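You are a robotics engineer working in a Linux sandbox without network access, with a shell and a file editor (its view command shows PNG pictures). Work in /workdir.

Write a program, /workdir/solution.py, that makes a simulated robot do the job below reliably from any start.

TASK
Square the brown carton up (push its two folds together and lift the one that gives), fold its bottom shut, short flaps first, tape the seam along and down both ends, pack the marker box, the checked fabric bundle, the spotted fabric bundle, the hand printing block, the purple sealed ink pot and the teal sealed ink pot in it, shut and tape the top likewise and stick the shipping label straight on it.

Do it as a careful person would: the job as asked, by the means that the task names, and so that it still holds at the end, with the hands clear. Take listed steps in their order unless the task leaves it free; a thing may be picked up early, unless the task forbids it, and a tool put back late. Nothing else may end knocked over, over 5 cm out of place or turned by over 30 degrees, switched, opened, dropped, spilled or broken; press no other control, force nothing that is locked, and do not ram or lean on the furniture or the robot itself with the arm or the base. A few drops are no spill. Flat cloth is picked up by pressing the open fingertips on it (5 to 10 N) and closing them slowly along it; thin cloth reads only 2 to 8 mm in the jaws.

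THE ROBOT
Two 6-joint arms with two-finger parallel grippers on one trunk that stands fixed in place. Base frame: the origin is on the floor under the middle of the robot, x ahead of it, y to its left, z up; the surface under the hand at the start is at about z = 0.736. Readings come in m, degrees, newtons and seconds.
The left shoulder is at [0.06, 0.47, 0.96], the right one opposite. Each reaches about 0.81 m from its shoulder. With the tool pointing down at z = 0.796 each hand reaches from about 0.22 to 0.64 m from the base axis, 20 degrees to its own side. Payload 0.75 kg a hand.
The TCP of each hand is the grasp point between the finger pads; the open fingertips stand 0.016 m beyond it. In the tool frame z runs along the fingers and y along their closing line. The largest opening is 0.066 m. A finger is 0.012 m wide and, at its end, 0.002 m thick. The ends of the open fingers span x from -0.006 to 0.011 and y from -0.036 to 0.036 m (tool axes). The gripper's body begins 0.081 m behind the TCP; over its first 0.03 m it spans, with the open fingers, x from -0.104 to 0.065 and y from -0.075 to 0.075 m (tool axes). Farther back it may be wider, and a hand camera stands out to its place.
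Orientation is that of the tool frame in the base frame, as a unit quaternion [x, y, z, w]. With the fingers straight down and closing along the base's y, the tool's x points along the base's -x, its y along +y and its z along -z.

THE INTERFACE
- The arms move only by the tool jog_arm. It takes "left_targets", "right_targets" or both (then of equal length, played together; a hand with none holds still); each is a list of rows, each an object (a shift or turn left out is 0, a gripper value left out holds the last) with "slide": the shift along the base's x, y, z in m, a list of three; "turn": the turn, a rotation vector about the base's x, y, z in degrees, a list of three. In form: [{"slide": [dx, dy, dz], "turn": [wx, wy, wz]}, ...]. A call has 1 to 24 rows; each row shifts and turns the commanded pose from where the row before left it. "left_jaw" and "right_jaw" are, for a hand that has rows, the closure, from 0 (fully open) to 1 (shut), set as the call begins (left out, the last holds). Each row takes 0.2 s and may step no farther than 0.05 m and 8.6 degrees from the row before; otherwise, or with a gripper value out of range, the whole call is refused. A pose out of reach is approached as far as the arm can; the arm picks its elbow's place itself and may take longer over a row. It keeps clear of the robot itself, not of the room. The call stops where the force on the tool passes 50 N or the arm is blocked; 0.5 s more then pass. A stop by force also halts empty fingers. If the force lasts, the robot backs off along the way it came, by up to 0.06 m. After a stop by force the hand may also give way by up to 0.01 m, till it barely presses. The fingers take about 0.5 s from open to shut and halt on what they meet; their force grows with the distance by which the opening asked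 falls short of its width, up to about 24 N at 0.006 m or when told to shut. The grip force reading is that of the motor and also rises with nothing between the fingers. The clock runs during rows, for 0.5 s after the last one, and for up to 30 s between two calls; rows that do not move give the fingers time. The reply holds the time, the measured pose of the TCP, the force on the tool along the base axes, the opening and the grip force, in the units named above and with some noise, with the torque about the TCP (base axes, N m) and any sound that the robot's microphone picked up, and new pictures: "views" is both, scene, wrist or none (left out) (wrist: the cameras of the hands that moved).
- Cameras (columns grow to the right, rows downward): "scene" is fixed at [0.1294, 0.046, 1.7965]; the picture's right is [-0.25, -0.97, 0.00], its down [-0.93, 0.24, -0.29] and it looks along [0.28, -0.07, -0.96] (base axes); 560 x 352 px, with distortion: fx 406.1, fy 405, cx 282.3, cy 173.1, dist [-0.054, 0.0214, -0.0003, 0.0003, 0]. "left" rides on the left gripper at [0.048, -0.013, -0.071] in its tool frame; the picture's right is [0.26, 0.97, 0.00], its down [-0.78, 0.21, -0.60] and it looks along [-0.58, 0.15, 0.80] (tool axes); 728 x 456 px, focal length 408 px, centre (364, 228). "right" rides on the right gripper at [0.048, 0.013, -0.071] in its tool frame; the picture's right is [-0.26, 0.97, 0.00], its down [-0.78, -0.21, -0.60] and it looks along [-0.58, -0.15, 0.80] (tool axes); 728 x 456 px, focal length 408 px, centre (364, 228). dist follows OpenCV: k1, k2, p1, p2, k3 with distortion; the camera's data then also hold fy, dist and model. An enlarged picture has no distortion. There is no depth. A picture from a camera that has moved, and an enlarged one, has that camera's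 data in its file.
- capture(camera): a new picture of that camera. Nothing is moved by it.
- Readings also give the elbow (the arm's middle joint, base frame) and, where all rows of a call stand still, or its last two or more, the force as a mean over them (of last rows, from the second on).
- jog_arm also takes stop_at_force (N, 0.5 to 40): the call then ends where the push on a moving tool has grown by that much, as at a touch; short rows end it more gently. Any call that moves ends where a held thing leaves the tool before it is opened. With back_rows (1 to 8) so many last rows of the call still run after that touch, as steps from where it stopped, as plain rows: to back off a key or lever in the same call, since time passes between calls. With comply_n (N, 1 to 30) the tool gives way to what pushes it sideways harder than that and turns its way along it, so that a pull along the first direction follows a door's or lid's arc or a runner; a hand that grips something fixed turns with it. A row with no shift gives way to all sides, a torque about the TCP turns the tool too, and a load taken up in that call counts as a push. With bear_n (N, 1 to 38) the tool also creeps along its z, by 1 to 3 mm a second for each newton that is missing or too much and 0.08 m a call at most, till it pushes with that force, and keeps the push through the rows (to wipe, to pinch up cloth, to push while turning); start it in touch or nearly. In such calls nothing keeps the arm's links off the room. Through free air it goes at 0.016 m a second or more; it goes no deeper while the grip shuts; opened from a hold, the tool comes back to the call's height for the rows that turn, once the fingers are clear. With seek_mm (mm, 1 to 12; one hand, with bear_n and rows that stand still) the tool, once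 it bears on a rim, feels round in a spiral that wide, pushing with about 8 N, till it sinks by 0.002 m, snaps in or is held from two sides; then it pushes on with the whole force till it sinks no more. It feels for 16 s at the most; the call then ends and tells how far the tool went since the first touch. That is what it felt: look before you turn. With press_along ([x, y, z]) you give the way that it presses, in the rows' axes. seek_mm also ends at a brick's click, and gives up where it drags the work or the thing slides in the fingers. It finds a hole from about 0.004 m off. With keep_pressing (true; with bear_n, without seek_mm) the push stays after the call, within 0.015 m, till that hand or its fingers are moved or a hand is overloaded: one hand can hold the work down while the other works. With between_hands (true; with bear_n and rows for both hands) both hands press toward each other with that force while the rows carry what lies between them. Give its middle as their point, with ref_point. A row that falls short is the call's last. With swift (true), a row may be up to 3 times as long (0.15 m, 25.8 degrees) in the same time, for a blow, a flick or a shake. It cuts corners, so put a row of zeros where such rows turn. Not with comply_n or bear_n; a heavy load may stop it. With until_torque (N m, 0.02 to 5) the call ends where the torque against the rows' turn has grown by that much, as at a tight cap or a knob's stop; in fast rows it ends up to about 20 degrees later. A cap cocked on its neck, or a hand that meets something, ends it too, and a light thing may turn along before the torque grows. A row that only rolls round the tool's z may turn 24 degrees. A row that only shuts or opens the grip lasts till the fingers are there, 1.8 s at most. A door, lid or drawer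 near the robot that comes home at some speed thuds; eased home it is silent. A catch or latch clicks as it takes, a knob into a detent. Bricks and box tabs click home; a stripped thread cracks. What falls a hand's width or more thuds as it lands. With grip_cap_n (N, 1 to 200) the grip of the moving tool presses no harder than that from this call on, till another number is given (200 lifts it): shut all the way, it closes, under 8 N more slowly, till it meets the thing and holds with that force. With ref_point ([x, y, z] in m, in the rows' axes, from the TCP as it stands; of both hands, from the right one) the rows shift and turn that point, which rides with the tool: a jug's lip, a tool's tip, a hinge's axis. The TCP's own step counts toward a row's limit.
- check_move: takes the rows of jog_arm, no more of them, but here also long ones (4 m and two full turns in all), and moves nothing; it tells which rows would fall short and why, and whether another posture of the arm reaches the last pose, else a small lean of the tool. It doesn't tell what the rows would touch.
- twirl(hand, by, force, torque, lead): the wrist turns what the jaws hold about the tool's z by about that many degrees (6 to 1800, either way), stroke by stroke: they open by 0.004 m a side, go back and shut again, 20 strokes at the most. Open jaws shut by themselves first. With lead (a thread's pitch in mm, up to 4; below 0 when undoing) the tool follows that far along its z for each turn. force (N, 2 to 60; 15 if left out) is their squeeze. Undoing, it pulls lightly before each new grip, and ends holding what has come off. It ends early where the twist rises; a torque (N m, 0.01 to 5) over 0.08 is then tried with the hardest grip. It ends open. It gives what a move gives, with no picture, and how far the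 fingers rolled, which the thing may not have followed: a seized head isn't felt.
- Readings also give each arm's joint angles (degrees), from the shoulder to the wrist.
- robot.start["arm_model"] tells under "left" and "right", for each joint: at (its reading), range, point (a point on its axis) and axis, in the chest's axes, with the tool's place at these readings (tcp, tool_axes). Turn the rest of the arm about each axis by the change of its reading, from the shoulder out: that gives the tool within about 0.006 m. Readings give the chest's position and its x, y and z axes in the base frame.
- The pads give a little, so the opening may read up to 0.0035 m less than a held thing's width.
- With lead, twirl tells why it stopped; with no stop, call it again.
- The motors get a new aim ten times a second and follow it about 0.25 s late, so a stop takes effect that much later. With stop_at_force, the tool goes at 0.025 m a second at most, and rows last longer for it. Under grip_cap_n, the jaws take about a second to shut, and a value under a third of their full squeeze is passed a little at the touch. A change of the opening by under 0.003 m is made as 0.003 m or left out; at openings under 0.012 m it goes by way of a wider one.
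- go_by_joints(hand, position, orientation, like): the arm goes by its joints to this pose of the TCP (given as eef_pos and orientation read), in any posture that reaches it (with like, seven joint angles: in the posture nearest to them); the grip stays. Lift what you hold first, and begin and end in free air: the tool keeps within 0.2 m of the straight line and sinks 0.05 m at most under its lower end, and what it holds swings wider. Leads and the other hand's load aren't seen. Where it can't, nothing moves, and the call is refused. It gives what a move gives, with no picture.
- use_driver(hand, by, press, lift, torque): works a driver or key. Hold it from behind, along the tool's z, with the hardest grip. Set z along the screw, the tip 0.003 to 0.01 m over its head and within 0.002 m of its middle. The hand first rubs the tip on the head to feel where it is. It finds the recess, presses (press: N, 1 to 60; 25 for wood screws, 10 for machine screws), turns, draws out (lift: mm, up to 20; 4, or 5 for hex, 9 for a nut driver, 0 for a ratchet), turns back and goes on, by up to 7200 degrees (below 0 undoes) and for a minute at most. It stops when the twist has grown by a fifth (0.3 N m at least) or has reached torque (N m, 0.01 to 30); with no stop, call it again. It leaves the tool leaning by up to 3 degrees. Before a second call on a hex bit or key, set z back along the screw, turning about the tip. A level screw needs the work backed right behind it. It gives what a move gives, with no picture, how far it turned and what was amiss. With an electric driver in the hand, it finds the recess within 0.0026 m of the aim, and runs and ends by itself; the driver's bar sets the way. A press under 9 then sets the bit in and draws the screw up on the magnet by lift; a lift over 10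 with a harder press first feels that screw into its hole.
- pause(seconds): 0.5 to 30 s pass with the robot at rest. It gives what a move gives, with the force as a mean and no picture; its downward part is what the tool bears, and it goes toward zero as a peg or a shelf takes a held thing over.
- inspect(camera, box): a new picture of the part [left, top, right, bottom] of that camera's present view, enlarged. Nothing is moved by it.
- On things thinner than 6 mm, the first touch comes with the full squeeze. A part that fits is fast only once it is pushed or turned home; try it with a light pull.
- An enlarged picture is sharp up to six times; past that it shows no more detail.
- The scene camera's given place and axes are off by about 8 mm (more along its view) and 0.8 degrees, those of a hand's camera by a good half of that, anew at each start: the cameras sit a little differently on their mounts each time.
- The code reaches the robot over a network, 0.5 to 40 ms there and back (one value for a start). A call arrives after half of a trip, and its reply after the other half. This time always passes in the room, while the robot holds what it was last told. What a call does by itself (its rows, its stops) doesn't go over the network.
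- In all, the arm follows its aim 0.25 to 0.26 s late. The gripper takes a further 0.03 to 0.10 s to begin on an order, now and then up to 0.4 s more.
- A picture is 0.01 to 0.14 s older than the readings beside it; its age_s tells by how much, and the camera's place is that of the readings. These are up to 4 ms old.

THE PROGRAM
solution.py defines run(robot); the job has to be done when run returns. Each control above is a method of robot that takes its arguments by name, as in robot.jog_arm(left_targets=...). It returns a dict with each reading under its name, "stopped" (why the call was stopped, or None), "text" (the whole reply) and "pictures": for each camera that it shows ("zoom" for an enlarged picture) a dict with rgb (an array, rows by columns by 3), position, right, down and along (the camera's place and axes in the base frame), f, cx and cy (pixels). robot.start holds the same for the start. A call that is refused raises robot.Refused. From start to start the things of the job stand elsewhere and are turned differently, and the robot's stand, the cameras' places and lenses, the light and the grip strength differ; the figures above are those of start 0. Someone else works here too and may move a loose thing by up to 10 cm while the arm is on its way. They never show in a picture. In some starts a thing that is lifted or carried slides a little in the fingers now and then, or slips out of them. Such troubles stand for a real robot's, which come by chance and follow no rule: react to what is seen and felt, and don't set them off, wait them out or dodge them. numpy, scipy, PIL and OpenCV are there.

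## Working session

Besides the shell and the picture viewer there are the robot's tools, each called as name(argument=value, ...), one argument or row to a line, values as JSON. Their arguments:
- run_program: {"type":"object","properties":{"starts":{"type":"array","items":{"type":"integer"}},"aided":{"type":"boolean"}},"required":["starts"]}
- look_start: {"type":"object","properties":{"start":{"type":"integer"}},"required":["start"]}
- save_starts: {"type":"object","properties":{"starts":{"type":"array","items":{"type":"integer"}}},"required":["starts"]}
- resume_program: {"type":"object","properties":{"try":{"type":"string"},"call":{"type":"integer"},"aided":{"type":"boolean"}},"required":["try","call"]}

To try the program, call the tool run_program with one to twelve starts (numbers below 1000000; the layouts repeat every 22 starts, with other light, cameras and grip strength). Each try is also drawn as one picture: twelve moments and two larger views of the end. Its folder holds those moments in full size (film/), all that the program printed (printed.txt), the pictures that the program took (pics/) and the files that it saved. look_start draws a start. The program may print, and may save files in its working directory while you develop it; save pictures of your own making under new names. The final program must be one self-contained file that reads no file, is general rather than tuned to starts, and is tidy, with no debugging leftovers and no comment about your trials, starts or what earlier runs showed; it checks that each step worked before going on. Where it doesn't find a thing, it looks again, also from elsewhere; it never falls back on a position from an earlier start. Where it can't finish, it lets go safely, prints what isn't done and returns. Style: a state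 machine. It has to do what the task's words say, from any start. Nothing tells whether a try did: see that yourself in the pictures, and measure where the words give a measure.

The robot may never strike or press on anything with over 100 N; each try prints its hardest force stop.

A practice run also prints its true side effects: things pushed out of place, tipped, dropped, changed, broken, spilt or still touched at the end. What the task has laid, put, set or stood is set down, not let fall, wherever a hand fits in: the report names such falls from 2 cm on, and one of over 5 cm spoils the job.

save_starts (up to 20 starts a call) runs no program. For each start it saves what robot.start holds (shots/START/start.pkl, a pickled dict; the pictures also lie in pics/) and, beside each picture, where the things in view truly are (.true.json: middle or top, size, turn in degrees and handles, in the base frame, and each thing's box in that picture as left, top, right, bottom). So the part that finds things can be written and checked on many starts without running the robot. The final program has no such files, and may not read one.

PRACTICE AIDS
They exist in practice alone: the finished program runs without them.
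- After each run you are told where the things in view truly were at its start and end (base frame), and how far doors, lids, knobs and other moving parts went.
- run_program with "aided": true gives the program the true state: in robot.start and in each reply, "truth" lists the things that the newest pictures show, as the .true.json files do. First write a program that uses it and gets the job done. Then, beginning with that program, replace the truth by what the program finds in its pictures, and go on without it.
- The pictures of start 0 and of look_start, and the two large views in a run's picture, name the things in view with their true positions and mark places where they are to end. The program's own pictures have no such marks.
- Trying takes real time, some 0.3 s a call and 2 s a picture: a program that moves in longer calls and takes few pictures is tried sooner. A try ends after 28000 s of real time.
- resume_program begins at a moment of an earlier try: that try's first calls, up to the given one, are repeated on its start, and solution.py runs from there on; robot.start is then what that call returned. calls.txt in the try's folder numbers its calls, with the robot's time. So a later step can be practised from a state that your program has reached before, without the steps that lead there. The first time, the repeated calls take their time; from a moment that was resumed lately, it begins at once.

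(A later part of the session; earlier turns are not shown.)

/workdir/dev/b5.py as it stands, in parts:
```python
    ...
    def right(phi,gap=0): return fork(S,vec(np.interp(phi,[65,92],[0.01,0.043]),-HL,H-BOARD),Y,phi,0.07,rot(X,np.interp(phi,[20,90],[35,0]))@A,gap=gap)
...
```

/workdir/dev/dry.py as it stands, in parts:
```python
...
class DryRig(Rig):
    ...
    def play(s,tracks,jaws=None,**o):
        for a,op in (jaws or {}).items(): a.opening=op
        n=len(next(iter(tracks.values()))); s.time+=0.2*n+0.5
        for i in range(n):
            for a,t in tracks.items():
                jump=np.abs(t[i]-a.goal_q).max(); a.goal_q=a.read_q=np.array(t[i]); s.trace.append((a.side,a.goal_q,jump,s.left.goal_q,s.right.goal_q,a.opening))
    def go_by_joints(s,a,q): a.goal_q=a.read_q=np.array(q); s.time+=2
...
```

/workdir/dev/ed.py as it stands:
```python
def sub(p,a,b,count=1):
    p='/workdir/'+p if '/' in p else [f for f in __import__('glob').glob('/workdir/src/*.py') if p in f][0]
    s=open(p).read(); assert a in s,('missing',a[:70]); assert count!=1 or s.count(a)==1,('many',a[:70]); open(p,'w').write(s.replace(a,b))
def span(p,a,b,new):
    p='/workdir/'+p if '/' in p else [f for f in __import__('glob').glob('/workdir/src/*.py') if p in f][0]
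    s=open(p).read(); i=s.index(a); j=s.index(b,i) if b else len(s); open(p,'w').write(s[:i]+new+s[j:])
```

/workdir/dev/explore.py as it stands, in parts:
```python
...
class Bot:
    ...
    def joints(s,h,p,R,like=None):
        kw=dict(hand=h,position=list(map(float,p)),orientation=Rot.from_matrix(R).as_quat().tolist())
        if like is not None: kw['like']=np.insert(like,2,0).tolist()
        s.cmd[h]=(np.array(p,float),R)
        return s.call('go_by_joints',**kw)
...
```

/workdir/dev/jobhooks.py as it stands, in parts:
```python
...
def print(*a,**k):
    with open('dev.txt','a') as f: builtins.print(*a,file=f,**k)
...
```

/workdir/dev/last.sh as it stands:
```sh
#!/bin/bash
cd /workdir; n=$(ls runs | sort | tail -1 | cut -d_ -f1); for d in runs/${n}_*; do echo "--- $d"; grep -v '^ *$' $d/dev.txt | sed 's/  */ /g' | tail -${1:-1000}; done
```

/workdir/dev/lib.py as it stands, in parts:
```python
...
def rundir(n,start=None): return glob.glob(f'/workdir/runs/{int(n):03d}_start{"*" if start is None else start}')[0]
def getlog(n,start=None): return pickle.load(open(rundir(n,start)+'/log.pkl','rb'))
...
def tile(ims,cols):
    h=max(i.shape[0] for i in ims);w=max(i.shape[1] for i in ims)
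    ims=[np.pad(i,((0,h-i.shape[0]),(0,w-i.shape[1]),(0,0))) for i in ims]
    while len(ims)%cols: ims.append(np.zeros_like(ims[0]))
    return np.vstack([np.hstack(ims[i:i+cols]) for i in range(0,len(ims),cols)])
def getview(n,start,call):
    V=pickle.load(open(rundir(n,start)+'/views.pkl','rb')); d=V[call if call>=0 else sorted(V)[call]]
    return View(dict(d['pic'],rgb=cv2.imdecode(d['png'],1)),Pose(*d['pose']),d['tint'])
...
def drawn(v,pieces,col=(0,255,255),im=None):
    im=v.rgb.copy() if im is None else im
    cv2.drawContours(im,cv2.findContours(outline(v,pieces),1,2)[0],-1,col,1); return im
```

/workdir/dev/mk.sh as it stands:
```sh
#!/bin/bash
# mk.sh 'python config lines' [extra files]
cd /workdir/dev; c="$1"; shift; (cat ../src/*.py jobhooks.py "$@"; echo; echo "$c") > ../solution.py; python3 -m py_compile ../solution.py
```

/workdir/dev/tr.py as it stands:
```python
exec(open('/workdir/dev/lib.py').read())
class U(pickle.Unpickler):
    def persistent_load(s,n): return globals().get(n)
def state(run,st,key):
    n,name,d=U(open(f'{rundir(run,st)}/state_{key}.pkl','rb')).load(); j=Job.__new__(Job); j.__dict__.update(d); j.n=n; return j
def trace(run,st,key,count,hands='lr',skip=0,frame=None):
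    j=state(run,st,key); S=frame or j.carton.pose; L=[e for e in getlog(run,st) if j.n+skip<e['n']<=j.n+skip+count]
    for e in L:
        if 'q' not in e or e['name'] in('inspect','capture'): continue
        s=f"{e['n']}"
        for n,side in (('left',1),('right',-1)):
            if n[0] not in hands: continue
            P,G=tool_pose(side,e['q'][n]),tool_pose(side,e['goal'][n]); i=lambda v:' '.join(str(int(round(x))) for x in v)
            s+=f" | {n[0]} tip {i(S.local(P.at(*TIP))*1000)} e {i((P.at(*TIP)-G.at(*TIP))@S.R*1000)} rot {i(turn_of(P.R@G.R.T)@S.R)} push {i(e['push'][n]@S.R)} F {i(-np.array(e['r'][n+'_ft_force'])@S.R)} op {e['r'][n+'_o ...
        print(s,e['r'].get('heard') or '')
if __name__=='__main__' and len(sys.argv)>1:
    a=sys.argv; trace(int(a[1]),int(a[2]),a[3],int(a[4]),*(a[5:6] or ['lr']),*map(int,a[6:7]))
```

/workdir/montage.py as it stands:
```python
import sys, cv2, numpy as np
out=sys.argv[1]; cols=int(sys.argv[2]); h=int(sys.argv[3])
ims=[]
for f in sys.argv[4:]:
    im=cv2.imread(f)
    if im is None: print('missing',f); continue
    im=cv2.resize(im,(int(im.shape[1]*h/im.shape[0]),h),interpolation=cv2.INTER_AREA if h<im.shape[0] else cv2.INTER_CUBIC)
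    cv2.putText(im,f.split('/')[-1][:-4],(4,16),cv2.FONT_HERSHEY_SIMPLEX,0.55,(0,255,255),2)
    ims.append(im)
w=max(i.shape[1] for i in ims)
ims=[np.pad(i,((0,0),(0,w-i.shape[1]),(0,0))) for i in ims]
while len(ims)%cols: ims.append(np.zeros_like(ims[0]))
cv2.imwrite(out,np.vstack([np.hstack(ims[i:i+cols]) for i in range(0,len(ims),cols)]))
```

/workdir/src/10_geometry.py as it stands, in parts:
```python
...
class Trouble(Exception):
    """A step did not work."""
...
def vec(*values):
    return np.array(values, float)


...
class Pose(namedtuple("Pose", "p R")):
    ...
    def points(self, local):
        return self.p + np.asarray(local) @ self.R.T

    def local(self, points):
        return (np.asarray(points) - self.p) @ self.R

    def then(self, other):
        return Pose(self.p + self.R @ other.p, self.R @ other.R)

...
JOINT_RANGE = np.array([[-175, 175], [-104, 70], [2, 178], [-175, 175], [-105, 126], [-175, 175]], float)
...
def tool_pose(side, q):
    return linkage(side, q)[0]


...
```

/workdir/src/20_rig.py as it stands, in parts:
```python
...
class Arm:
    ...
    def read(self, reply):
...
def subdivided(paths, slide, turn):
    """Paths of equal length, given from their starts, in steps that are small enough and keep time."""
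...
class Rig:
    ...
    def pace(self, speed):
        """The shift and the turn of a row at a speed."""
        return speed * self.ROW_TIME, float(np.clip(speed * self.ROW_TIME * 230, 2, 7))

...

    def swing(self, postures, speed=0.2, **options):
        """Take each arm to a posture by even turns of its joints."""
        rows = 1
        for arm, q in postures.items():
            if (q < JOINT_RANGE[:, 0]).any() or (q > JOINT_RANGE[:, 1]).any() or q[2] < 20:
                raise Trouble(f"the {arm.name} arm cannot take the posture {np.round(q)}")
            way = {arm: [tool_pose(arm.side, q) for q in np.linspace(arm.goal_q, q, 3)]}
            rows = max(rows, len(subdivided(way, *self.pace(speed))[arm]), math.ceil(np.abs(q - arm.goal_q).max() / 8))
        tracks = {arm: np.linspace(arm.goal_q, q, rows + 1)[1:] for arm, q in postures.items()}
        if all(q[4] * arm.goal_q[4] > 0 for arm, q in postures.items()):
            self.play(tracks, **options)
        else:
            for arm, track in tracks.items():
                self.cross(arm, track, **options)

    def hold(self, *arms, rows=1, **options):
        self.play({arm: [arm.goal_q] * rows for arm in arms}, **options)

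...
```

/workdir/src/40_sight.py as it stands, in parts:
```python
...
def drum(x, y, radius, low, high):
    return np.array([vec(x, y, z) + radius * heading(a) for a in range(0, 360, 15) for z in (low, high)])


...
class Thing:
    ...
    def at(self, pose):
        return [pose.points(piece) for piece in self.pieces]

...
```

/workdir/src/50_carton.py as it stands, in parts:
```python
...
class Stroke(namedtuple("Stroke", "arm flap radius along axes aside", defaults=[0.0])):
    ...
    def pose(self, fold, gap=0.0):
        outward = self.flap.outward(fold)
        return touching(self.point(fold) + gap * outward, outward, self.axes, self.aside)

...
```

View /workdir/tmp/m.png

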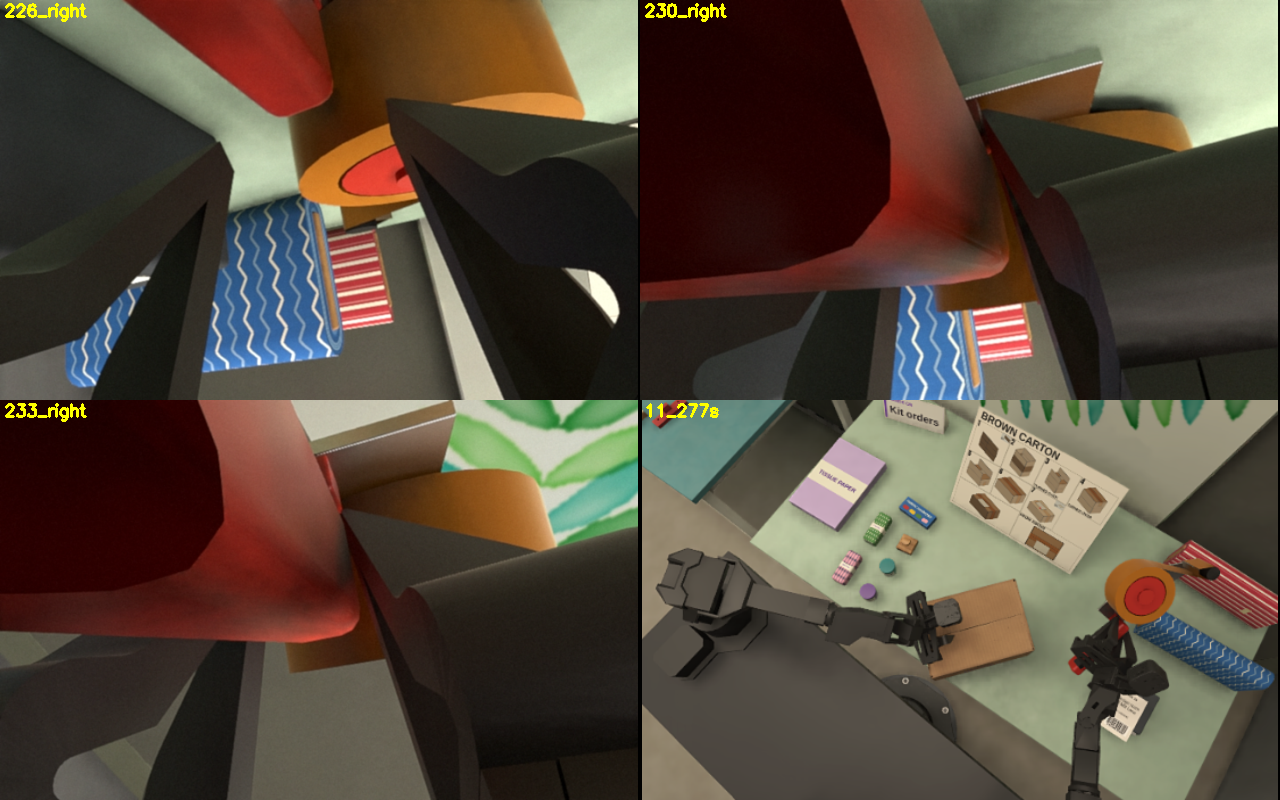

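```bash
cd /workdir; cat > tmp/a.py <<'E'
exec(open('/workdir/dev/cv.py').read())
for e in getlog(78,1)[178:]+getlog(79,1):
    if 'left_eef_pos' in e['r']: print(e['n'],e['name'],np.round(e['r']['left_eef_pos'],4),np.round(e['r']['left_ft_force']),'L' if 'left_targets' in e['kw'] else '',[ (t['name'][13:],t['now']) for t in e['r'].get('truth') or [] if 'top flap' in t['name']])
trace(78,1,'fold_back',14,'lr')
E
python3 tmp/a.py
```

```text
179 jog_arm [ 0.3738 -0.0137  0.9576] [ 3. -2. 10.] L []
180 jog_arm [ 0.3735 -0.0149  0.9411] [ 0. -3. 10.] L []
181 jog_arm [ 0.3754 -0.0118  0.9397] [ 0.  3. 13.] L []
182 jog_arm [ 0.3758 -0.0111  0.9399] [ 3. -6. 16.]  []
183 jog_arm [ 0.3758 -0.0111  0.9399] [ 4. -5. 16.]  [('left top flap', -1.0)]
188 jog_arm [ 0.3758 -0.0111  0.9399] [ 4. -5. 17.]  [('left top flap', -1.0)]
189 go_by_joints [ 0.3758 -0.0111  0.9399] [ 3. -6. 17.]  [('left top flap', -1.0)]
190 jog_arm [ 0.3758 -0.0111  0.9399] [ 4. -6. 17.]  [('left top flap', -1.0)]
191 jog_arm [ 0.3758 -0.0111  0.9399] [ 4. -5. 16.]  []
192 jog_arm [ 0.3758 -0.0111  0.9399] [ 3. -4. 16.]  []
193 jog_arm [ 0.3758 -0.0111  0.9399] [ 3. -6. 16.]  []
194 jog_arm [ 0.3758 -0.0111  0.9399] [ 3. -5. 17.]  []
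196 jog_arm [ 0.3759 -0.0111  0.9399] [ 5. -5. 16.]  []
197 jog_arm [ 0.3759 -0.011   0.9399] [ 3. -5. 17.]  []
199 jog_arm [ 0.3758 -0.011   0.94  ] [ 2. -4. 16.]  []
200 jog_arm [ 0.3758 -0.0109  0.94  ] [ 3. -4. 16.]  []
202 jog_arm [ 0.3758 -0.0109  0.94  ] [ 2. -4. 17.]  []
207 go_by_joints [ 0.3761 -0.0109  0.9399] [ 2. -4. 16.]  [('left top flap', -1.0)]
208 go_by_joints [ 0.3761 -0.0109  0.9399] [ 3. -4. 16.]  [('left top flap', -1.0)]
209 go_by_joints [ 0.3761 -0.0109  0.9399] [ 2. -4. 16.]  [('left top flap', -1.0)]
210 go_by_joints [ 0.3761 -0.0109  0.9399] [ 2. -4. 17.]  [('left top flap', -1.0)]
211 go_by_joints [ 0.3761 -0.0109  0.9399] [ 2. -3. 17.]  [('left top flap', -1.0)]
212 go_by_joints [ 0.3761 -0.0109  0.9399] [ 4. -4. 16.]  [('left top flap', -1.0)]
169 | l tip 81 65 193 e -1 2 -9 rot 1 0 1 push 0 0 0 F 6 17 11 op 2.7 | r tip -26 -40 192 e -3 0 -2 rot 0 0 0 push 0 0 -18 F 2 0 -19 op 0.0 
170 | l tip 81 65 200 e -1 1 -1 rot 0 0 0 push 0 0 0 F 4 10 5 op 35.7 | r tip -26 -40 192 e -3 0 -2 rot 0 0 0 push 0 0 -18 F 1 0 -19 op 0.0 
171 | l tip 70 139 271 e 1 1 0 rot 0 0 0 push 0 0 0 F 0 1 7 op 35.7 | r tip -26 -40 192 e -3 0 -2 rot 0 0 0 push 0 0 -18 F 1 1 -19 op 0.0 
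173 | l tip -15 116 342 e 0 2 -2 rot 0 0 0 push 0 0 0 F 2 0 4 op 35.7 | r tip -26 -40 192 e -3 0 -2 rot 0 0 0 push 0 0 -18 F 2 0 -18 op 0.0 
174 | l tip -77 158 347 e -1 1 -1 rot 0 0 0 push 0 0 0 F 3 0 6 op 35.7 | r tip -26 -40 192 e -3 0 -2 rot 0 0 0 push 0 0 -18 F 2 0 -19 op 0.0 
175 | l tip 48 207 316 e -2 -1 1 rot 0 0 0 push 0 0 0 F 0 0 6 op 35.7 | r tip -26 -40 192 e -3 0 -2 rot 0 0 0 push 0 0 -18 F 2 1 -19 op 0.0 
176 | l tip 59 48 255 e -1 0 0 rot 0 0 0 push 0 0 0 F -2 -9 0 op 35.7 | r tip -26 -40 192 e -3 0 -2 rot 0 0 0 push 0 0 -18 F 1 0 -20 op 0.0 
177 | l tip 15 49 235 e -5 3 -3 rot 0 0 -1 push -4 0 -4 F -7 -11 -2 op 36.0 | r tip -26 -40 192 e -3 0 -3 rot 0 0 0 push 0 0 -18 F 0 0 -18 op 0.0 
178 | l tip 5 47 225 e -3 2 -1 rot 0 0 0 push -3 0 -5 F -3 -4 -7 op 36.0 | r tip -26 -40 192 e -3 0 -3 rot 0 0 0 push 0 0 -18 F 0 1 -17 op 0.0 
179 | l tip -1 47 209 e -1 2 -1 rot 0 0 -1 push -1 0 -5 F -1 3 -10 op 35.7 | r tip -26 -40 192 e -3 0 -3 rot 0 0 0 push 0 0 -18 F 0 1 -19 op 0.0 
180 | l tip -3 46 193 e 2 2 -1 rot 0 0 0 push 0 0 -4 F 2 2 -10 op 35.7 | r tip -26 -40 192 e -3 0 -3 rot 0 0 0 push 0 0 -18 F 0 0 -20 op 0.0 
181 | l tip 1 47 191 e 5 2 -2 rot 0 -1 0 push 0 0 -15 F -3 -2 -13 op 35.7 | r tip -25 -39 193 e -2 1 -2 rot 0 0 0 push 0 0 0 F -8 2 3 op 0.0 
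182 | l tip 2 47 192 e 6 2 -2 rot 0 0 0 push 0 0 -15 F 3 6 -16 op 35.7 | r tip -52 -90 277 e -2 2 2 rot 0 0 0 push 0 0 0 F -2 -1 7 op 0.0 
```

```bash
cd /workdir; cat > tmp/e.py <<'E'
exec(open('/workdir/dev/ed.py').read())
span('20_rig','    def swing(','    def hold(','''    def swing(self, postures, speed=0.2, **options):
        """Take each arm to a posture by even turns of its joints."""
        rows = 1
        for arm, q in postures.items():
            if (q < JOINT_RANGE[:, 0]).any() or (q > JOINT_RANGE[:, 1]).any() or q[2] < 20:
                raise Trouble(f"the {arm.name} arm cannot take the posture {np.round(q)}")
            if q[4] * arm.goal_q[4] < 0:
                straight = arm.goal_q + (q - arm.goal_q) * arm.goal_q[4] / (arm.goal_q[4] - q[4])
                bent = vec(0, 0, 0, 0, math.copysign(12, q[4]), 0)
                self.swing({arm: straight - bent}, speed, **options)
                self.go_by_joints(arm, straight + bent)
            way = {arm: [tool_pose(arm.side, q) for q in np.linspace(arm.goal_q, q, 3)]}
            rows = max(rows, len(subdivided(way, *self.pace(speed))[arm]), math.ceil(np.abs(q - arm.goal_q).max() / 8))
        self.play({arm: np.linspace(arm.goal_q, q, rows + 1)[1:] for arm, q in postures.items()}, **options)

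''')
E
python3 tmp/e.py; dev/mk.sh "SNAPS='all';RESUME=('078_start1','take_gun')"
```

```text
(no output)
```

resume_program(
  try="078_start1",
  call=185,
  aided=true,
)

```text
start 1: the program ran to its end; ended at 324 s after 61 calls; force stops 0; side effects: kit carton back bottom is still touched; kit gun is still touched; picture: runs/080_start1/film.png
truly, at the start (base frame, m): brown carton middle [0.454, 0.067, 0.736], turned -85.0 degrees; marker box middle [0.611, 0.305, 0.744], turned -89.0 degrees; brown carton inside top [0.41, 0.064, 0.822], turned -85.0 degrees; checked fabric bundle middle [0.352, 0.35, 0.75], turned -80.0 degrees; spotted fabric bundle middle [0.496, 0.361, 0.75], turned -80.0 degrees; hand printing block middle [0.514, 0.263, 0.755], turned -77.0 degrees; sealed ink pot middle [0.335, 0.248, 0.754], turned -65.0 degrees; sealed ink pot middle [0.424, 0.255, 0.754], turned -65.0 degrees; shipping label middle [0.492, -0.471, 0.809], turned -85.0 degrees; brown carton back bottom flap middle [0.374, -0.11, 0.745], turned to 0.0 degrees (shut 90.0, open 0.0); brown carton back wall middle [0.468, -0.102, 0.745], turned to 178.0 degrees (shut 90.0, open 0.0); brown carton front bottom flap middle [0.361, 0.06, 0.736], turned to 0.0 degrees (shut 90.0, open 0.0); brown carton left bottom flap middle [0.362, 0.095, 0.743], turned to 0.0 degrees (shut 90.0, open 0.0); brown carton left wall middle [0.452, 0.102, 0.743], turned to 2.0 degrees (shut 90.0, open 0.0); brown carton back top flap middle [0.561, -0.095, 0.745], turned to 0.0 degrees (shut 90.0, open 0.0); tissue paper pack middle [0.536, 0.56, 0.749], turned -83.0 degrees
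truly, at the end (base frame, m): brown carton middle [0.363, -0.125, 0.87], turned -36.0 degrees; marker box middle [0.611, 0.305, 0.744], turned -89.0 degrees; brown carton inside top [0.414, -0.055, 0.915], turned -36.0 degrees; checked fabric bundle middle [0.352, 0.35, 0.75], turned -80.0 degrees; spotted fabric bundle middle [0.496, 0.361, 0.75], turned -80.0 degrees; hand printing block middle [0.514, 0.263, 0.755], turned -77.0 degrees; sealed ink pot middle [0.335, 0.248, 0.754], turned -65.0 degrees; sealed ink pot middle [0.424, 0.255, 0.754], turned -65.0 degrees; shipping label middle [0.492, -0.471, 0.809], turned -85.0 degrees; red tape gun middle [0.414, -0.105, 1.098], turned 40.0 degrees; brown carton left bottom flap middle [0.353, -0.012, 0.917], turned to 89.7 degrees (shut 90.0, open 0.0); brown carton back bottom flap middle [0.445, -0.024, 0.921], turned to 90.0 degrees (shut 90.0, open 0.0); brown carton left wall middle [0.319, 0.015, 0.87], turned to 87.7 degrees (shut 90.0, open 0.0); brown carton back wall middle [0.471, 0.011, 0.87], turned to 92.3 degrees (shut 90.0, open 0.0); brown carton front bottom flap middle [0.383, -0.097, 0.947], turned to 53.4 degrees (shut 90.0, open 0.0); brown carton right bottom flap middle [0.481, -0.102, 0.917], turned to 89.7 degrees (shut 90.0, open 0.0)
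truly, parts that move: brown carton back bottom flap turns from 90 (shut) to 0 (open) degrees: 0 at the start, -15.5 to 90.3 on the way, 90 at the end; brown carton back wall turns from 90 (shut) to 0 (open) degrees: 178 at the start, 56.6 to 178 on the way, 92.3 at the end; brown carton front bottom flap turns from 90 (shut) to 0 (open) degrees: 0 at the start, -0.4 to 90.3 on the way, 53.4 at the end; brown carton left bottom flap turns from 90 (shut) to 0 (open) degrees: 0 at the start, 0 to 109 on the way, 89.7 at the end; brown carton left wall turns from 90 (shut) to 0 (open) degrees: 2 at the start, 2 to 123.4 on the way, 87.7 at the end; brown carton back top flap turns from 90 (shut) to 0 (open) degrees: 0 at the start, -6.7 to 6.8 on the way, -2.2 at the end; brown carton front top flap turns from 90 (shut) to 0 (open) degrees: 0 at the start, 0 to 12.1 on the way, 7.9 at the end; brown carton left top flap turns from 90 (shut) to 0 (open) degrees: 0 at the start, -1 to 0.1 on the way, -1 at the end
```

```bash
cd /workdir; dev/last.sh; d=$(ls -d runs/* | tail -1); python3 montage.py tmp/m.png 3 340 $(ls $d/pics/*.png | tail -n +8)
```

```text
--- runs/080_start1
== 185 take_gun t=257 k=0.72
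 lb90 bb90 fb90 rb90
== 212 tape_near_end t=287 k=0.72
0 0 0 
 lb90 bb90 fb90 rb90
== 223 tape_seam t=299 k=0.72
0 0 0 0 0 0 0 
tape_seam: go_by_joints was refused: it found no way there; nothing moved
 lb90 bb90 fb53
end 246
```

View /workdir/tmp/m.png

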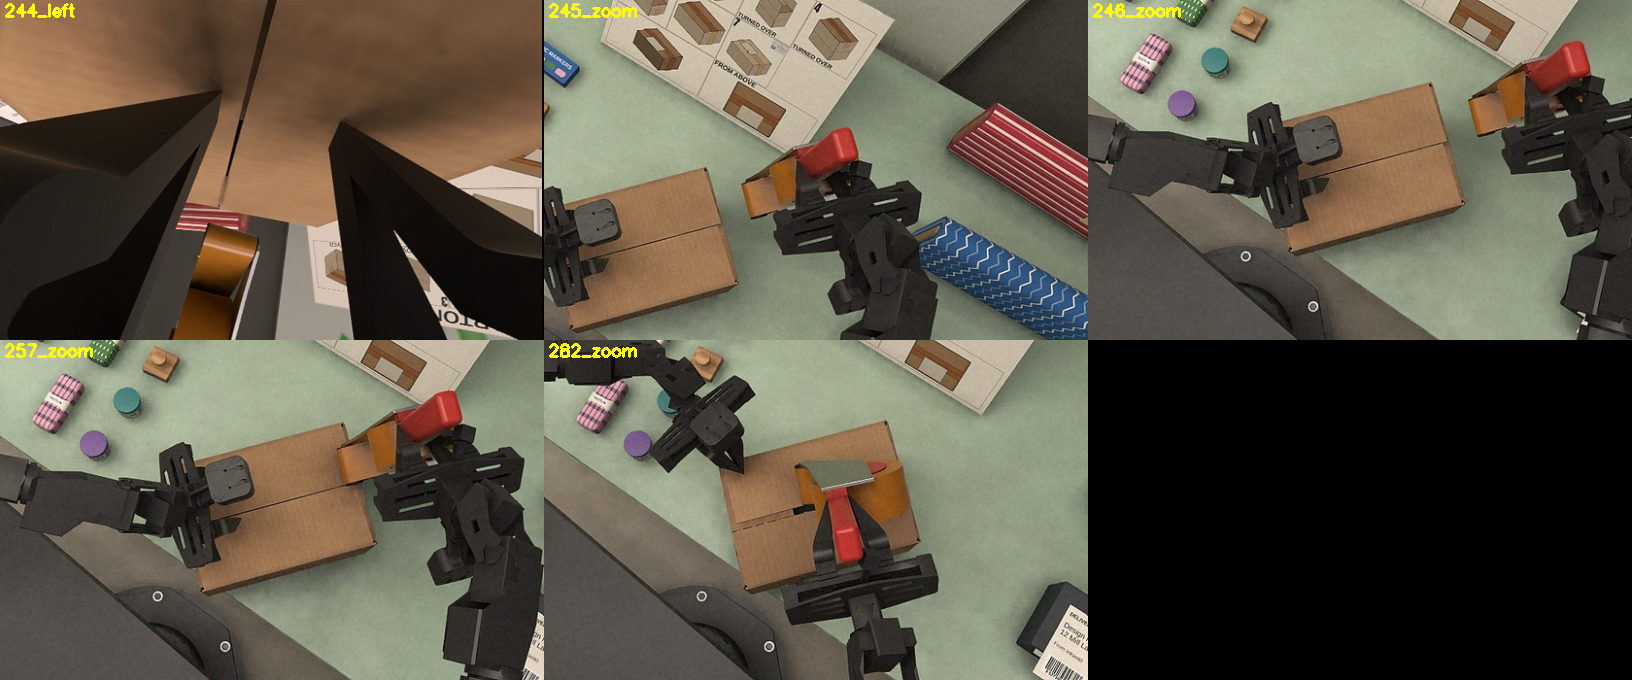

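```bash
cd /workdir; cat > tmp/a.py <<'E'
exec(open('/workdir/dev/cv.py').read())
trace(80,1,'tape_near_end',16,'r')
j=state(80,1,'tape_near_end'); L=getlog(80,1)
for e in L:
    for t in e['r'].get('truth') or []:
        if 'gun' in t['name'] and e['name'] in ('inspect','capture'): print(e['n'],t['centre'],t['yaw'],t['tilt'],np.round(tool_pose(-1,e['q']['right']).then(j.gun_in_hand).local(t['centre'])*1000))
V=pickle.load(open(rundir(80,1)+'/views.pkl','rb')); print({k:v['cam'] for k,v in V.items()})
G=j.right.pose.then(j.gun_in_hand); P=j.gun.at(G)+[G.points(drum(0,0,0.012,-0.024,0.024))]
out(tile([drawn(getview(80,1,n),P) for n in (208,209,210)],3))
print([e['r'].get('heard') for e in L if e['r'].get('heard')]); print([e['kw'] for e in L if not e['r']], L[-3]['q'])
E
python3 tmp/a.py
```

```text
213 | r tip 12 -193 304 e -3 -1 4 rot 0 -1 -1 push 0 0 0 F -2 2 -1 op 21.7 
214 | r tip 14 -191 301 e -1 1 1 rot 0 0 0 push 0 0 0 F 13 -7 7 op 21.7 
215 | r tip 16 -191 301 e 1 0 0 rot 0 0 0 push 0 0 0 F 13 -8 6 op 21.7 
216 | r tip 17 -183 297 e 2 1 -4 rot 1 0 0 push 0 5 0 F -16 14 3 op 21.7 
217 | r tip 18 -179 298 e 3 5 -3 rot 2 0 -1 push 0 7 0 F -15 14 5 op 22.2 
218 | r tip 17 -177 315 e 2 7 -5 rot 2 1 0 push 0 5 0 F -6 7 10 op 22.5 
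219 | r tip 18 -176 317 e 3 7 -4 rot 2 0 0 push 0 7 0 F -8 11 8 op 22.5 
220 | r tip 18 -176 333 e 3 8 -5 rot 2 1 0 push 0 5 0 F -5 8 9 op 22.5 
221 | r tip 19 -175 335 e 4 9 -4 rot 2 0 0 push 0 7 0 F -5 7 8 op 22.7 
222 | r tip 17 -157 365 e 2 0 -3 rot 0 0 0 push 0 0 0 F -19 11 0 op 21.7 
224 | r tip 16 -163 362 e 1 -1 2 rot 0 0 0 push 0 0 -5 F -1 -1 -8 op 21.7 
225 | r tip 15 -164 362 e 0 -2 1 rot 0 0 0 push 0 0 -7 F 5 -3 -7 op 21.7 
226 | r tip 15 -146 363 e 0 -4 2 rot -1 0 0 push 0 0 -5 F -13 7 -8 op 21.5 
227 | r tip 15 -146 363 e 0 -3 2 rot -1 0 0 push 0 0 -7 F -10 5 -6 op 21.5 
228 | r tip 16 -127 363 e 1 -4 2 rot -1 0 0 push 0 0 -5 F -13 8 -6 op 21.5 
195 [0.513, -0.316, 0.763] 9.0 0 [-142.   57.  -39.]
198 [0.516, -0.318, 0.763] -1.0 0 [-139.   52.    8.]
201 [0.576, -0.29, 1.11] -5.0 32 [-142.   52.   -5.]
209 [0.593, -0.186, 1.084] 40.0 96 [-145.   51.   -7.]
210 [0.593, -0.186, 1.084] 40.0 96 [-145.   51.   -7.]
211 [0.593, -0.186, 1.084] 40.0 96 [-145.   51.   -7.]
212 [0.593, -0.186, 1.084] 40.0 96 [-145.   51.   -7.]
223 [0.556, -0.155, 1.074] 83.0 96 [-143.   51.   -6.]
246 [0.414, -0.105, 1.098] 40.0 114 [-143.   50.   -6.]
{186: 'zoom', 187: 'zoom', 195: 'right', 198: 'right', 201: 'right', 209: 'right', 210: 'left', 211: 'zoom', 212: 'zoom', 223: 'zoom', 246: 'zoom'}Traceback (most recent call last):
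  File "/workdir/tmp/a.py", line 9, in <module>
    out(tile([drawn(getview(80,1,n),P) for n in (208,209,210)],3))
                    ~~~~~~~^^^^^^^^
  File "<string>", line 20, in getview
KeyError: 208
```

View /workdir/tmp/m.png

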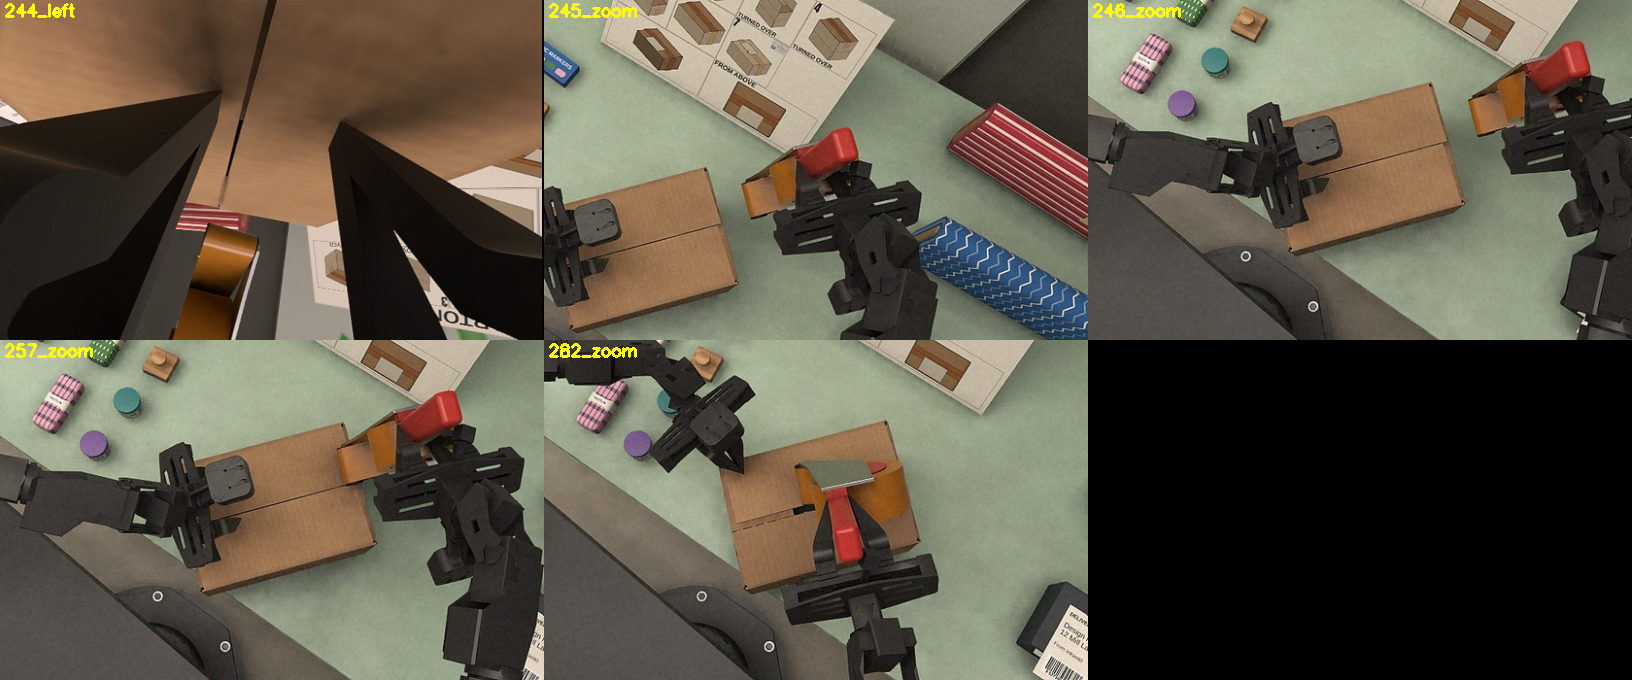

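```bash
cd /workdir; cat > tmp/a.py <<'E'
exec(open('/workdir/dev/cv.py').read())
j=state(80,1,'tape_near_end'); L=getlog(80,1)
G=j.right.pose.then(j.gun_in_hand); P=j.gun.at(G)+[G.points(drum(0,0,0.012,-0.024,0.024))]
G=j.gun.pose; P0=j.gun.at(G)+[G.points(drum(0,0,0.012,-0.024,0.024))]
out(tile([drawn(getview(80,1,n),P) for n in (209,210,211)]+[drawn(getview(80,1,n),P0) for n in (187,195,198)],3))
print([e['r'].get('heard') for e in L if e['r'].get('heard')]); print([e['kw'] for e in L if not e['r']], L[-3]['q'])
print(L[-20]['r']['text'][-600:], L[-20]['r'].keys())
for e in getlog(62):
    if 'rip' in str(e['r'].get('text')): print(e['r']['text'][-300:],e['r'].keys()); break
E
python3 tmp/a.py; grep -n "GUN_GRIP\b" runs/062*/solution.py | head; grep -n -A3 "def heard" runs/062*/solution.py
```

```text
[]
[{'hand': 'right', 'position': [0.38117652302134064, -0.10439689549594036, 1.150706866926344], 'like': [49.236821585516495, -9.463700730383655, 0.0, 112.78608792838754, 162.72164824859055, -7.0, 12.084683615732672], 'orientation': [0.7240240281993197, 0.35171338709457517, 0.5519773587071872, -0.2177335422095768]}] {'left': array([ 38.9275,  22.7797,  92.2576,  47.8453,  51.2017, -85.6395]), 'right': array([ 46.7268,  -8.7617, 112.346 ,  21.42  ,   7.4797, 153.6902])}
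ip_force: 0.7
left_joint angles: [61.3, 26.8, 0.0, 81.7, -20.1, 42.1, 33.3]
left_elbow: [0.1511, 0.3052, 1.201]
right_eef_pos: [0.5303, -0.1449, 1.1048]
right_orientation: [0.824, 0.365, 0.362, -0.239]
right_ft_force: [10.2, 4.6, 5.9]
right_ft_torque: [0.11, 0.15, -0.13]
right_opening: 0.0215
right_grip_force: 32.8
right_joint angles: [26.6, 14.3, 0.0, 76.9, 33.3, 46.7, 144.9]
right_elbow: [0.1779, -0.411, 1.236]
right joints allow a turn about the tool's z of: [30.0, -320.0]
chest position: [-0.0002, 0.0001, 0.9599]
chest axes: [[1.0, 0.0, 0.0002], [0.0, 1.0, -0.0001], [-0.0002, 0.0001, 1.0]] dict_keys(['stopped', 'text', 'clock', 'left_eef_pos', 'left_orientation', 'left_ft_force', 'left_ft_torque', 'left_opening', 'left_grip_force', 'left_joint angles', 'left_elbow', 'right_eef_pos', 'right_orientation', 'right_ft_force', 'right_ft_torque', 'right_opening', 'right_grip_force', 'right_joint angles', 'right_elbow', "right joints allow a turn about the tool's z of", 'chest position', 'chest axes', 'truth'])
-6.5, -5.0]
right_ft_torque: [0.25, -0.07, 0.07]
right_opening: 0.066
right_grip_force: 0.1
right_joint angles: [62.0, 25.6, 0.0, 54.6, -0.1, 101.0, 61.6]
right_elbow: [0.1459, -0.308, 1.2049]
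chest position: [0.0, -0.0001, 0.96]
chest axes: [[1.0, 0.0001, 0.0], [-0.0001, 1.0, 0.0], [0.0, 0.0, 1.0]] dict_keys(['stopped', 'text', 'clock', 'left_eef_pos', 'left_orientation', 'left_ft_force', 'left_ft_torque', 'left_opening', 'left_grip_force', 'left_joint angles', 'left_elbow', 'right_eef_pos', 'right_orientation', 'right_ft_force', 'right_ft_torque', 'right_opening', 'right_grip_force', 'right_joint angles', 'right_elbow', 'chest position', 'chest axes', 'truth'])
```

View /workdir/tmp/m.png

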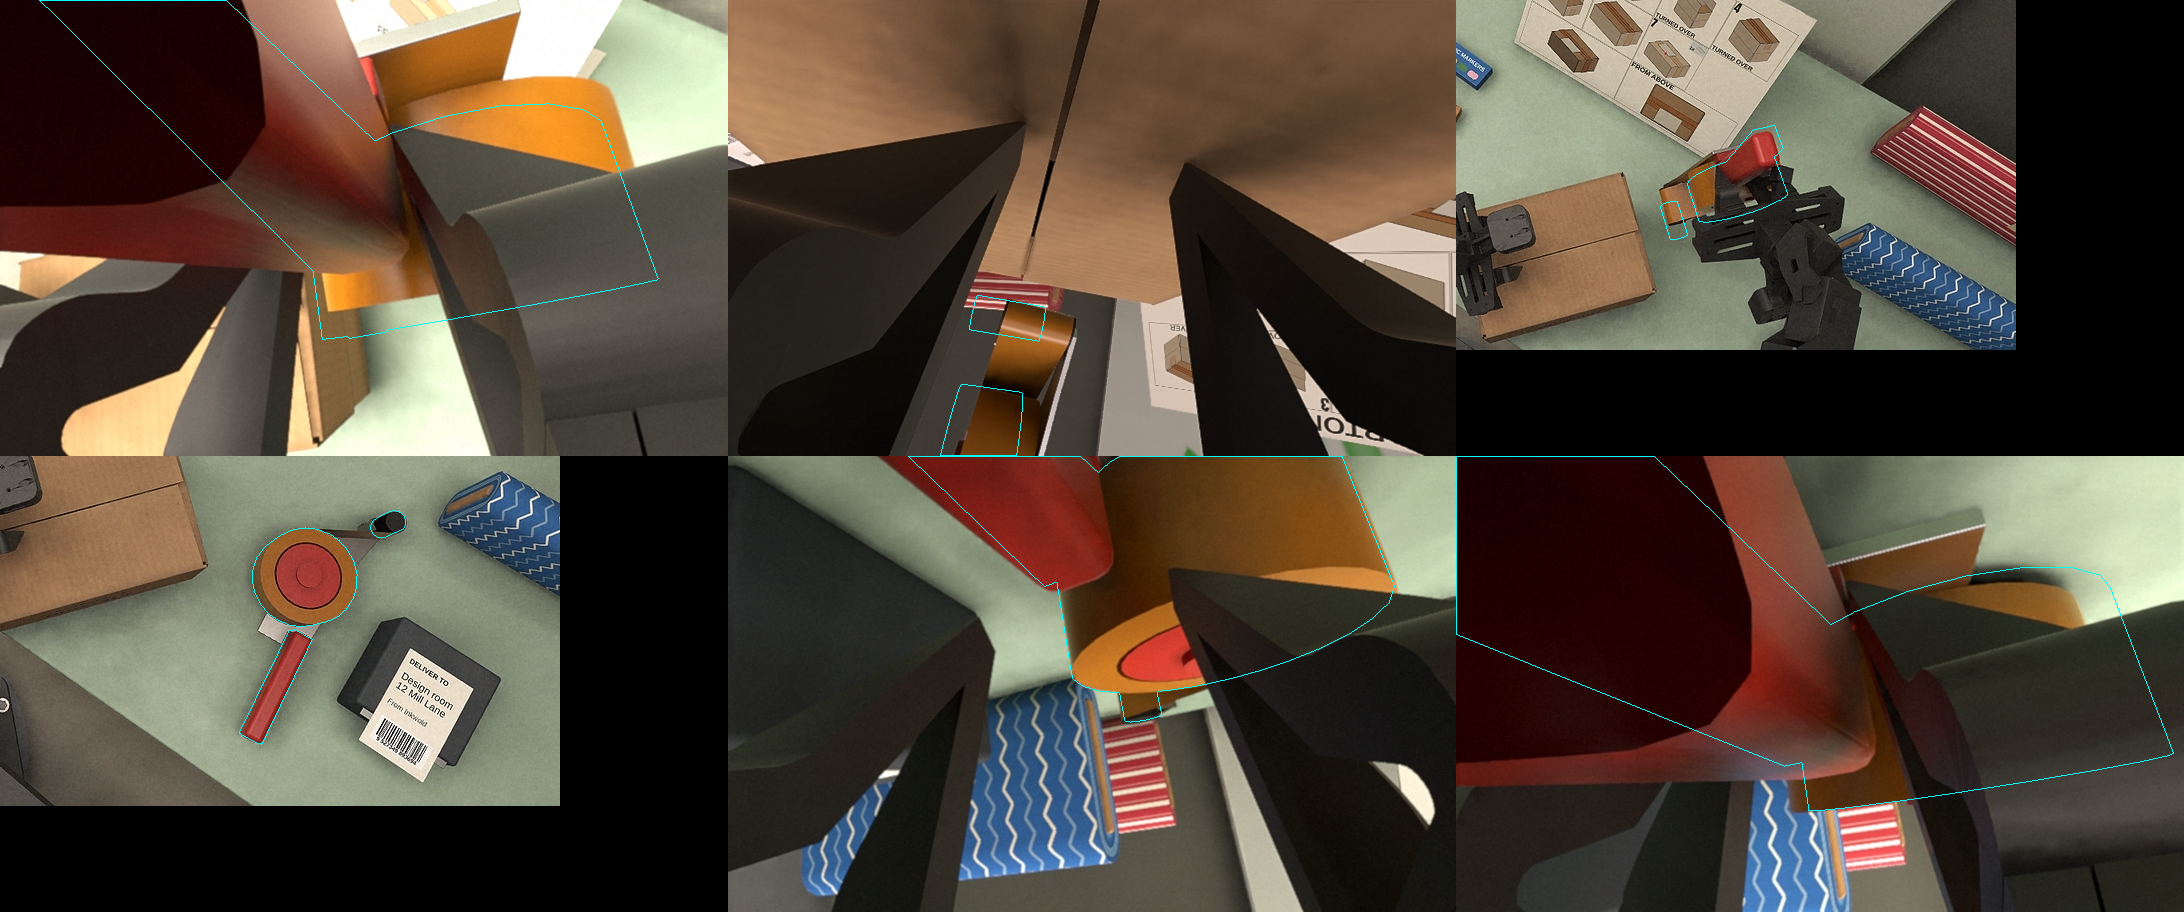

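```bash
cd /workdir; cat > tmp/a.py <<'E'
exec(open('/workdir/dev/cv.py').read())
for r in range(40,66):
    for d in glob.glob(f'/workdir/runs/{r:03d}_*'):
        try: L=pickle.load(open(d+'/log.pkl','rb'))
        except Exception: continue
        h=[(e['n'],e['r']['heard'][:4]) for e in L if e['r'].get('heard')]
        if h: print(d[-12:],len(h),h[0],h[-1])
E
python3 tmp/a.py; ls -t dev/*.py | tail -45 | head -30 | xargs -n30; grep -l "def gun_taping\|def taping" dev/*.py
```

```text
s/054_start0 1 (199, 'rip') (199, 'rip')
s/055_start0 1 (202, 'rip') (202, 'rip')
s/056_start0 5 (202, 'rip') (223, 'rip')
s/057_start0 6 (202, 'rip') (235, 'snap')
s/058_start0 9 (201, 'rip') (229, 'rip')
s/059_start0 19 (201, 'rip') (263, 'rip,')
s/060_start0 19 (201, 'rip') (263, 'rip,')
s/061_start0 16 (201, 'rip') (284, 'thud')
s/062_start0 16 (201, 'rip') (274, 'snap')
s/064_start0 9 (200, 'rip') (222, 'rip')
s/065_start0 14 (200, 'rip') (240, 'rip')
dev/t3.py dev/t.py dev/t2.py dev/col.py dev/hooks.py dev/t1.py dev/f0.py dev/f3.py dev/f2.py dev/f1.py dev/forces.py dev/b7.py dev/b6.py dev/b5.py dev/b4.py dev/b3.py dev/b0.py dev/b2.py dev/b1.py dev/u2.py dev/u1.py dev/arg.py dev/s5.py dev/sq.py dev/s4.py dev/s3.py dev/k1.py dev/s2.py dev/s1.py dev/g3.py
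```

```bash
cd /workdir; grep -n "^def \|^class " runs/065_start0/solution.py | tail -14; sed -n '/^def take_gun/,$p' runs/062_start0/solution.py | head -90 | cut -c1-240; tail -25 runs/065_start0/solution.py | cut -c1-240
```

```text
759:def aim_camera(arm,target,dist,direction,tilt,roll=0):
765:def setup(robot,run,call,H=WALL+FLAP):
770:def see(tag,name=None):
776:def tool(y,z,lean,x=0,skew=0): return S.then(gun_upright(vec(x,y+0.024*sin(skew),TOP+z),heading(90+skew),lean)).then(HG.inverse())
777:def roller(tag):
779:def gunerr():
781:def go(y,z,lean,F=(0,0,0),speed=0.04,x=0,skew=0):
783:def fix_droop():
786:def roll_torque():
789:def put_gun():
792:def wall_look(name='wall'):
794:def rectify(v,o,u,w,name,W=0.2,Hh=0.13):
801:def ripped(): return 'rip' in (rig.reply.get('heard') or '')
802:def main(robot):
    T=G.then(HG.inverse())
    rig.swing({R:T.moved(UP*0.3)},speed=0.12); wsnap(rig,'flat',R); gunerr(); rig.move({R:T.moved(UP*0.03)}); rig.settle(R); rig.move({R:T},speed=0.03); rig.grip({R:0.35}); rig.move({R:T.moved(UP*0.2)})
def wall_look(name='wall'):
    P=aim_camera(R,S.at(0,-END,TOP-0.03),0.2,heading(bearing(S.R[:,1])-25),25); rig.swing({R:P},jaws={R:0}); wsnap(rig,name,R)
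def rectify(v,o,u,w,name,W=0.2,Hh=0.13):
    a,b=np.meshgrid(np.arange(-W/2,W/2,0.0004),np.arange(-0.01,Hh,0.0004)); px=v.project(o+a[...,None]*u+b[...,None]*w).astype(np.float32)
    im=cv2.remap(v.rgb,px[...,0],px[...,1],cv2.INTER_LINEAR); im=(255*(im/255.)**0.6).astype(np.uint8)
    for k in range(0,13): im[25+25*k,:30 if k%2==0 else 15]=255
    cv2.imwrite(f's{len(LOG):03d}_{name}.png',im[:,:,::-1])

TG=gun_grasp(G,39,-0.170); HG=TG.inverse().then(G).then(Pose(vec(-0.004,0,-0.008),np.eye(3)))
def ripped(): return 'rip' in (rig.reply.get('heard') or '')
def main(robot):
    setup(robot,64,224)
    L.relax(); rig.move({L:L.goal.moved(UP*0.01)},speed=0.03); rig.move({L:L.goal.moved(S.R@vec(0,0.05,0.05))})
    P=S.then(touching(vec(0.066,0.088,TOP),UP,pitched(heading(-128),63))); rig.move({L:P.moved(UP*0.02)},jaws={L:1}); rig.settle(L); rig.move({L:P},speed=0.04); L.push=-UP*14; rig.hold(L)
    for y in np.arange(0.03,0.115,0.02): go(y,RR,-8,(0,0,-5)); roller('y')
    Y1=END+RR; sk=42
    go(0.11,0.02,0,skew=10); go(Y1+0.003,0.02,20,skew=sk); go(Y1+0.003,0.0,52,skew=sk); rig.settle(R); see('corner')
    for z in (-0.011,-0.03,-0.05):
        for f in (2,4,5.5,7,8.5):
            go(Y1,z,55,(0,-f,0),skew=sk)
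            if ripped(): break
        roller(f'z {z} f {f}')
    see('far'); gunerr(); wsnap(rig,'r',R)
```

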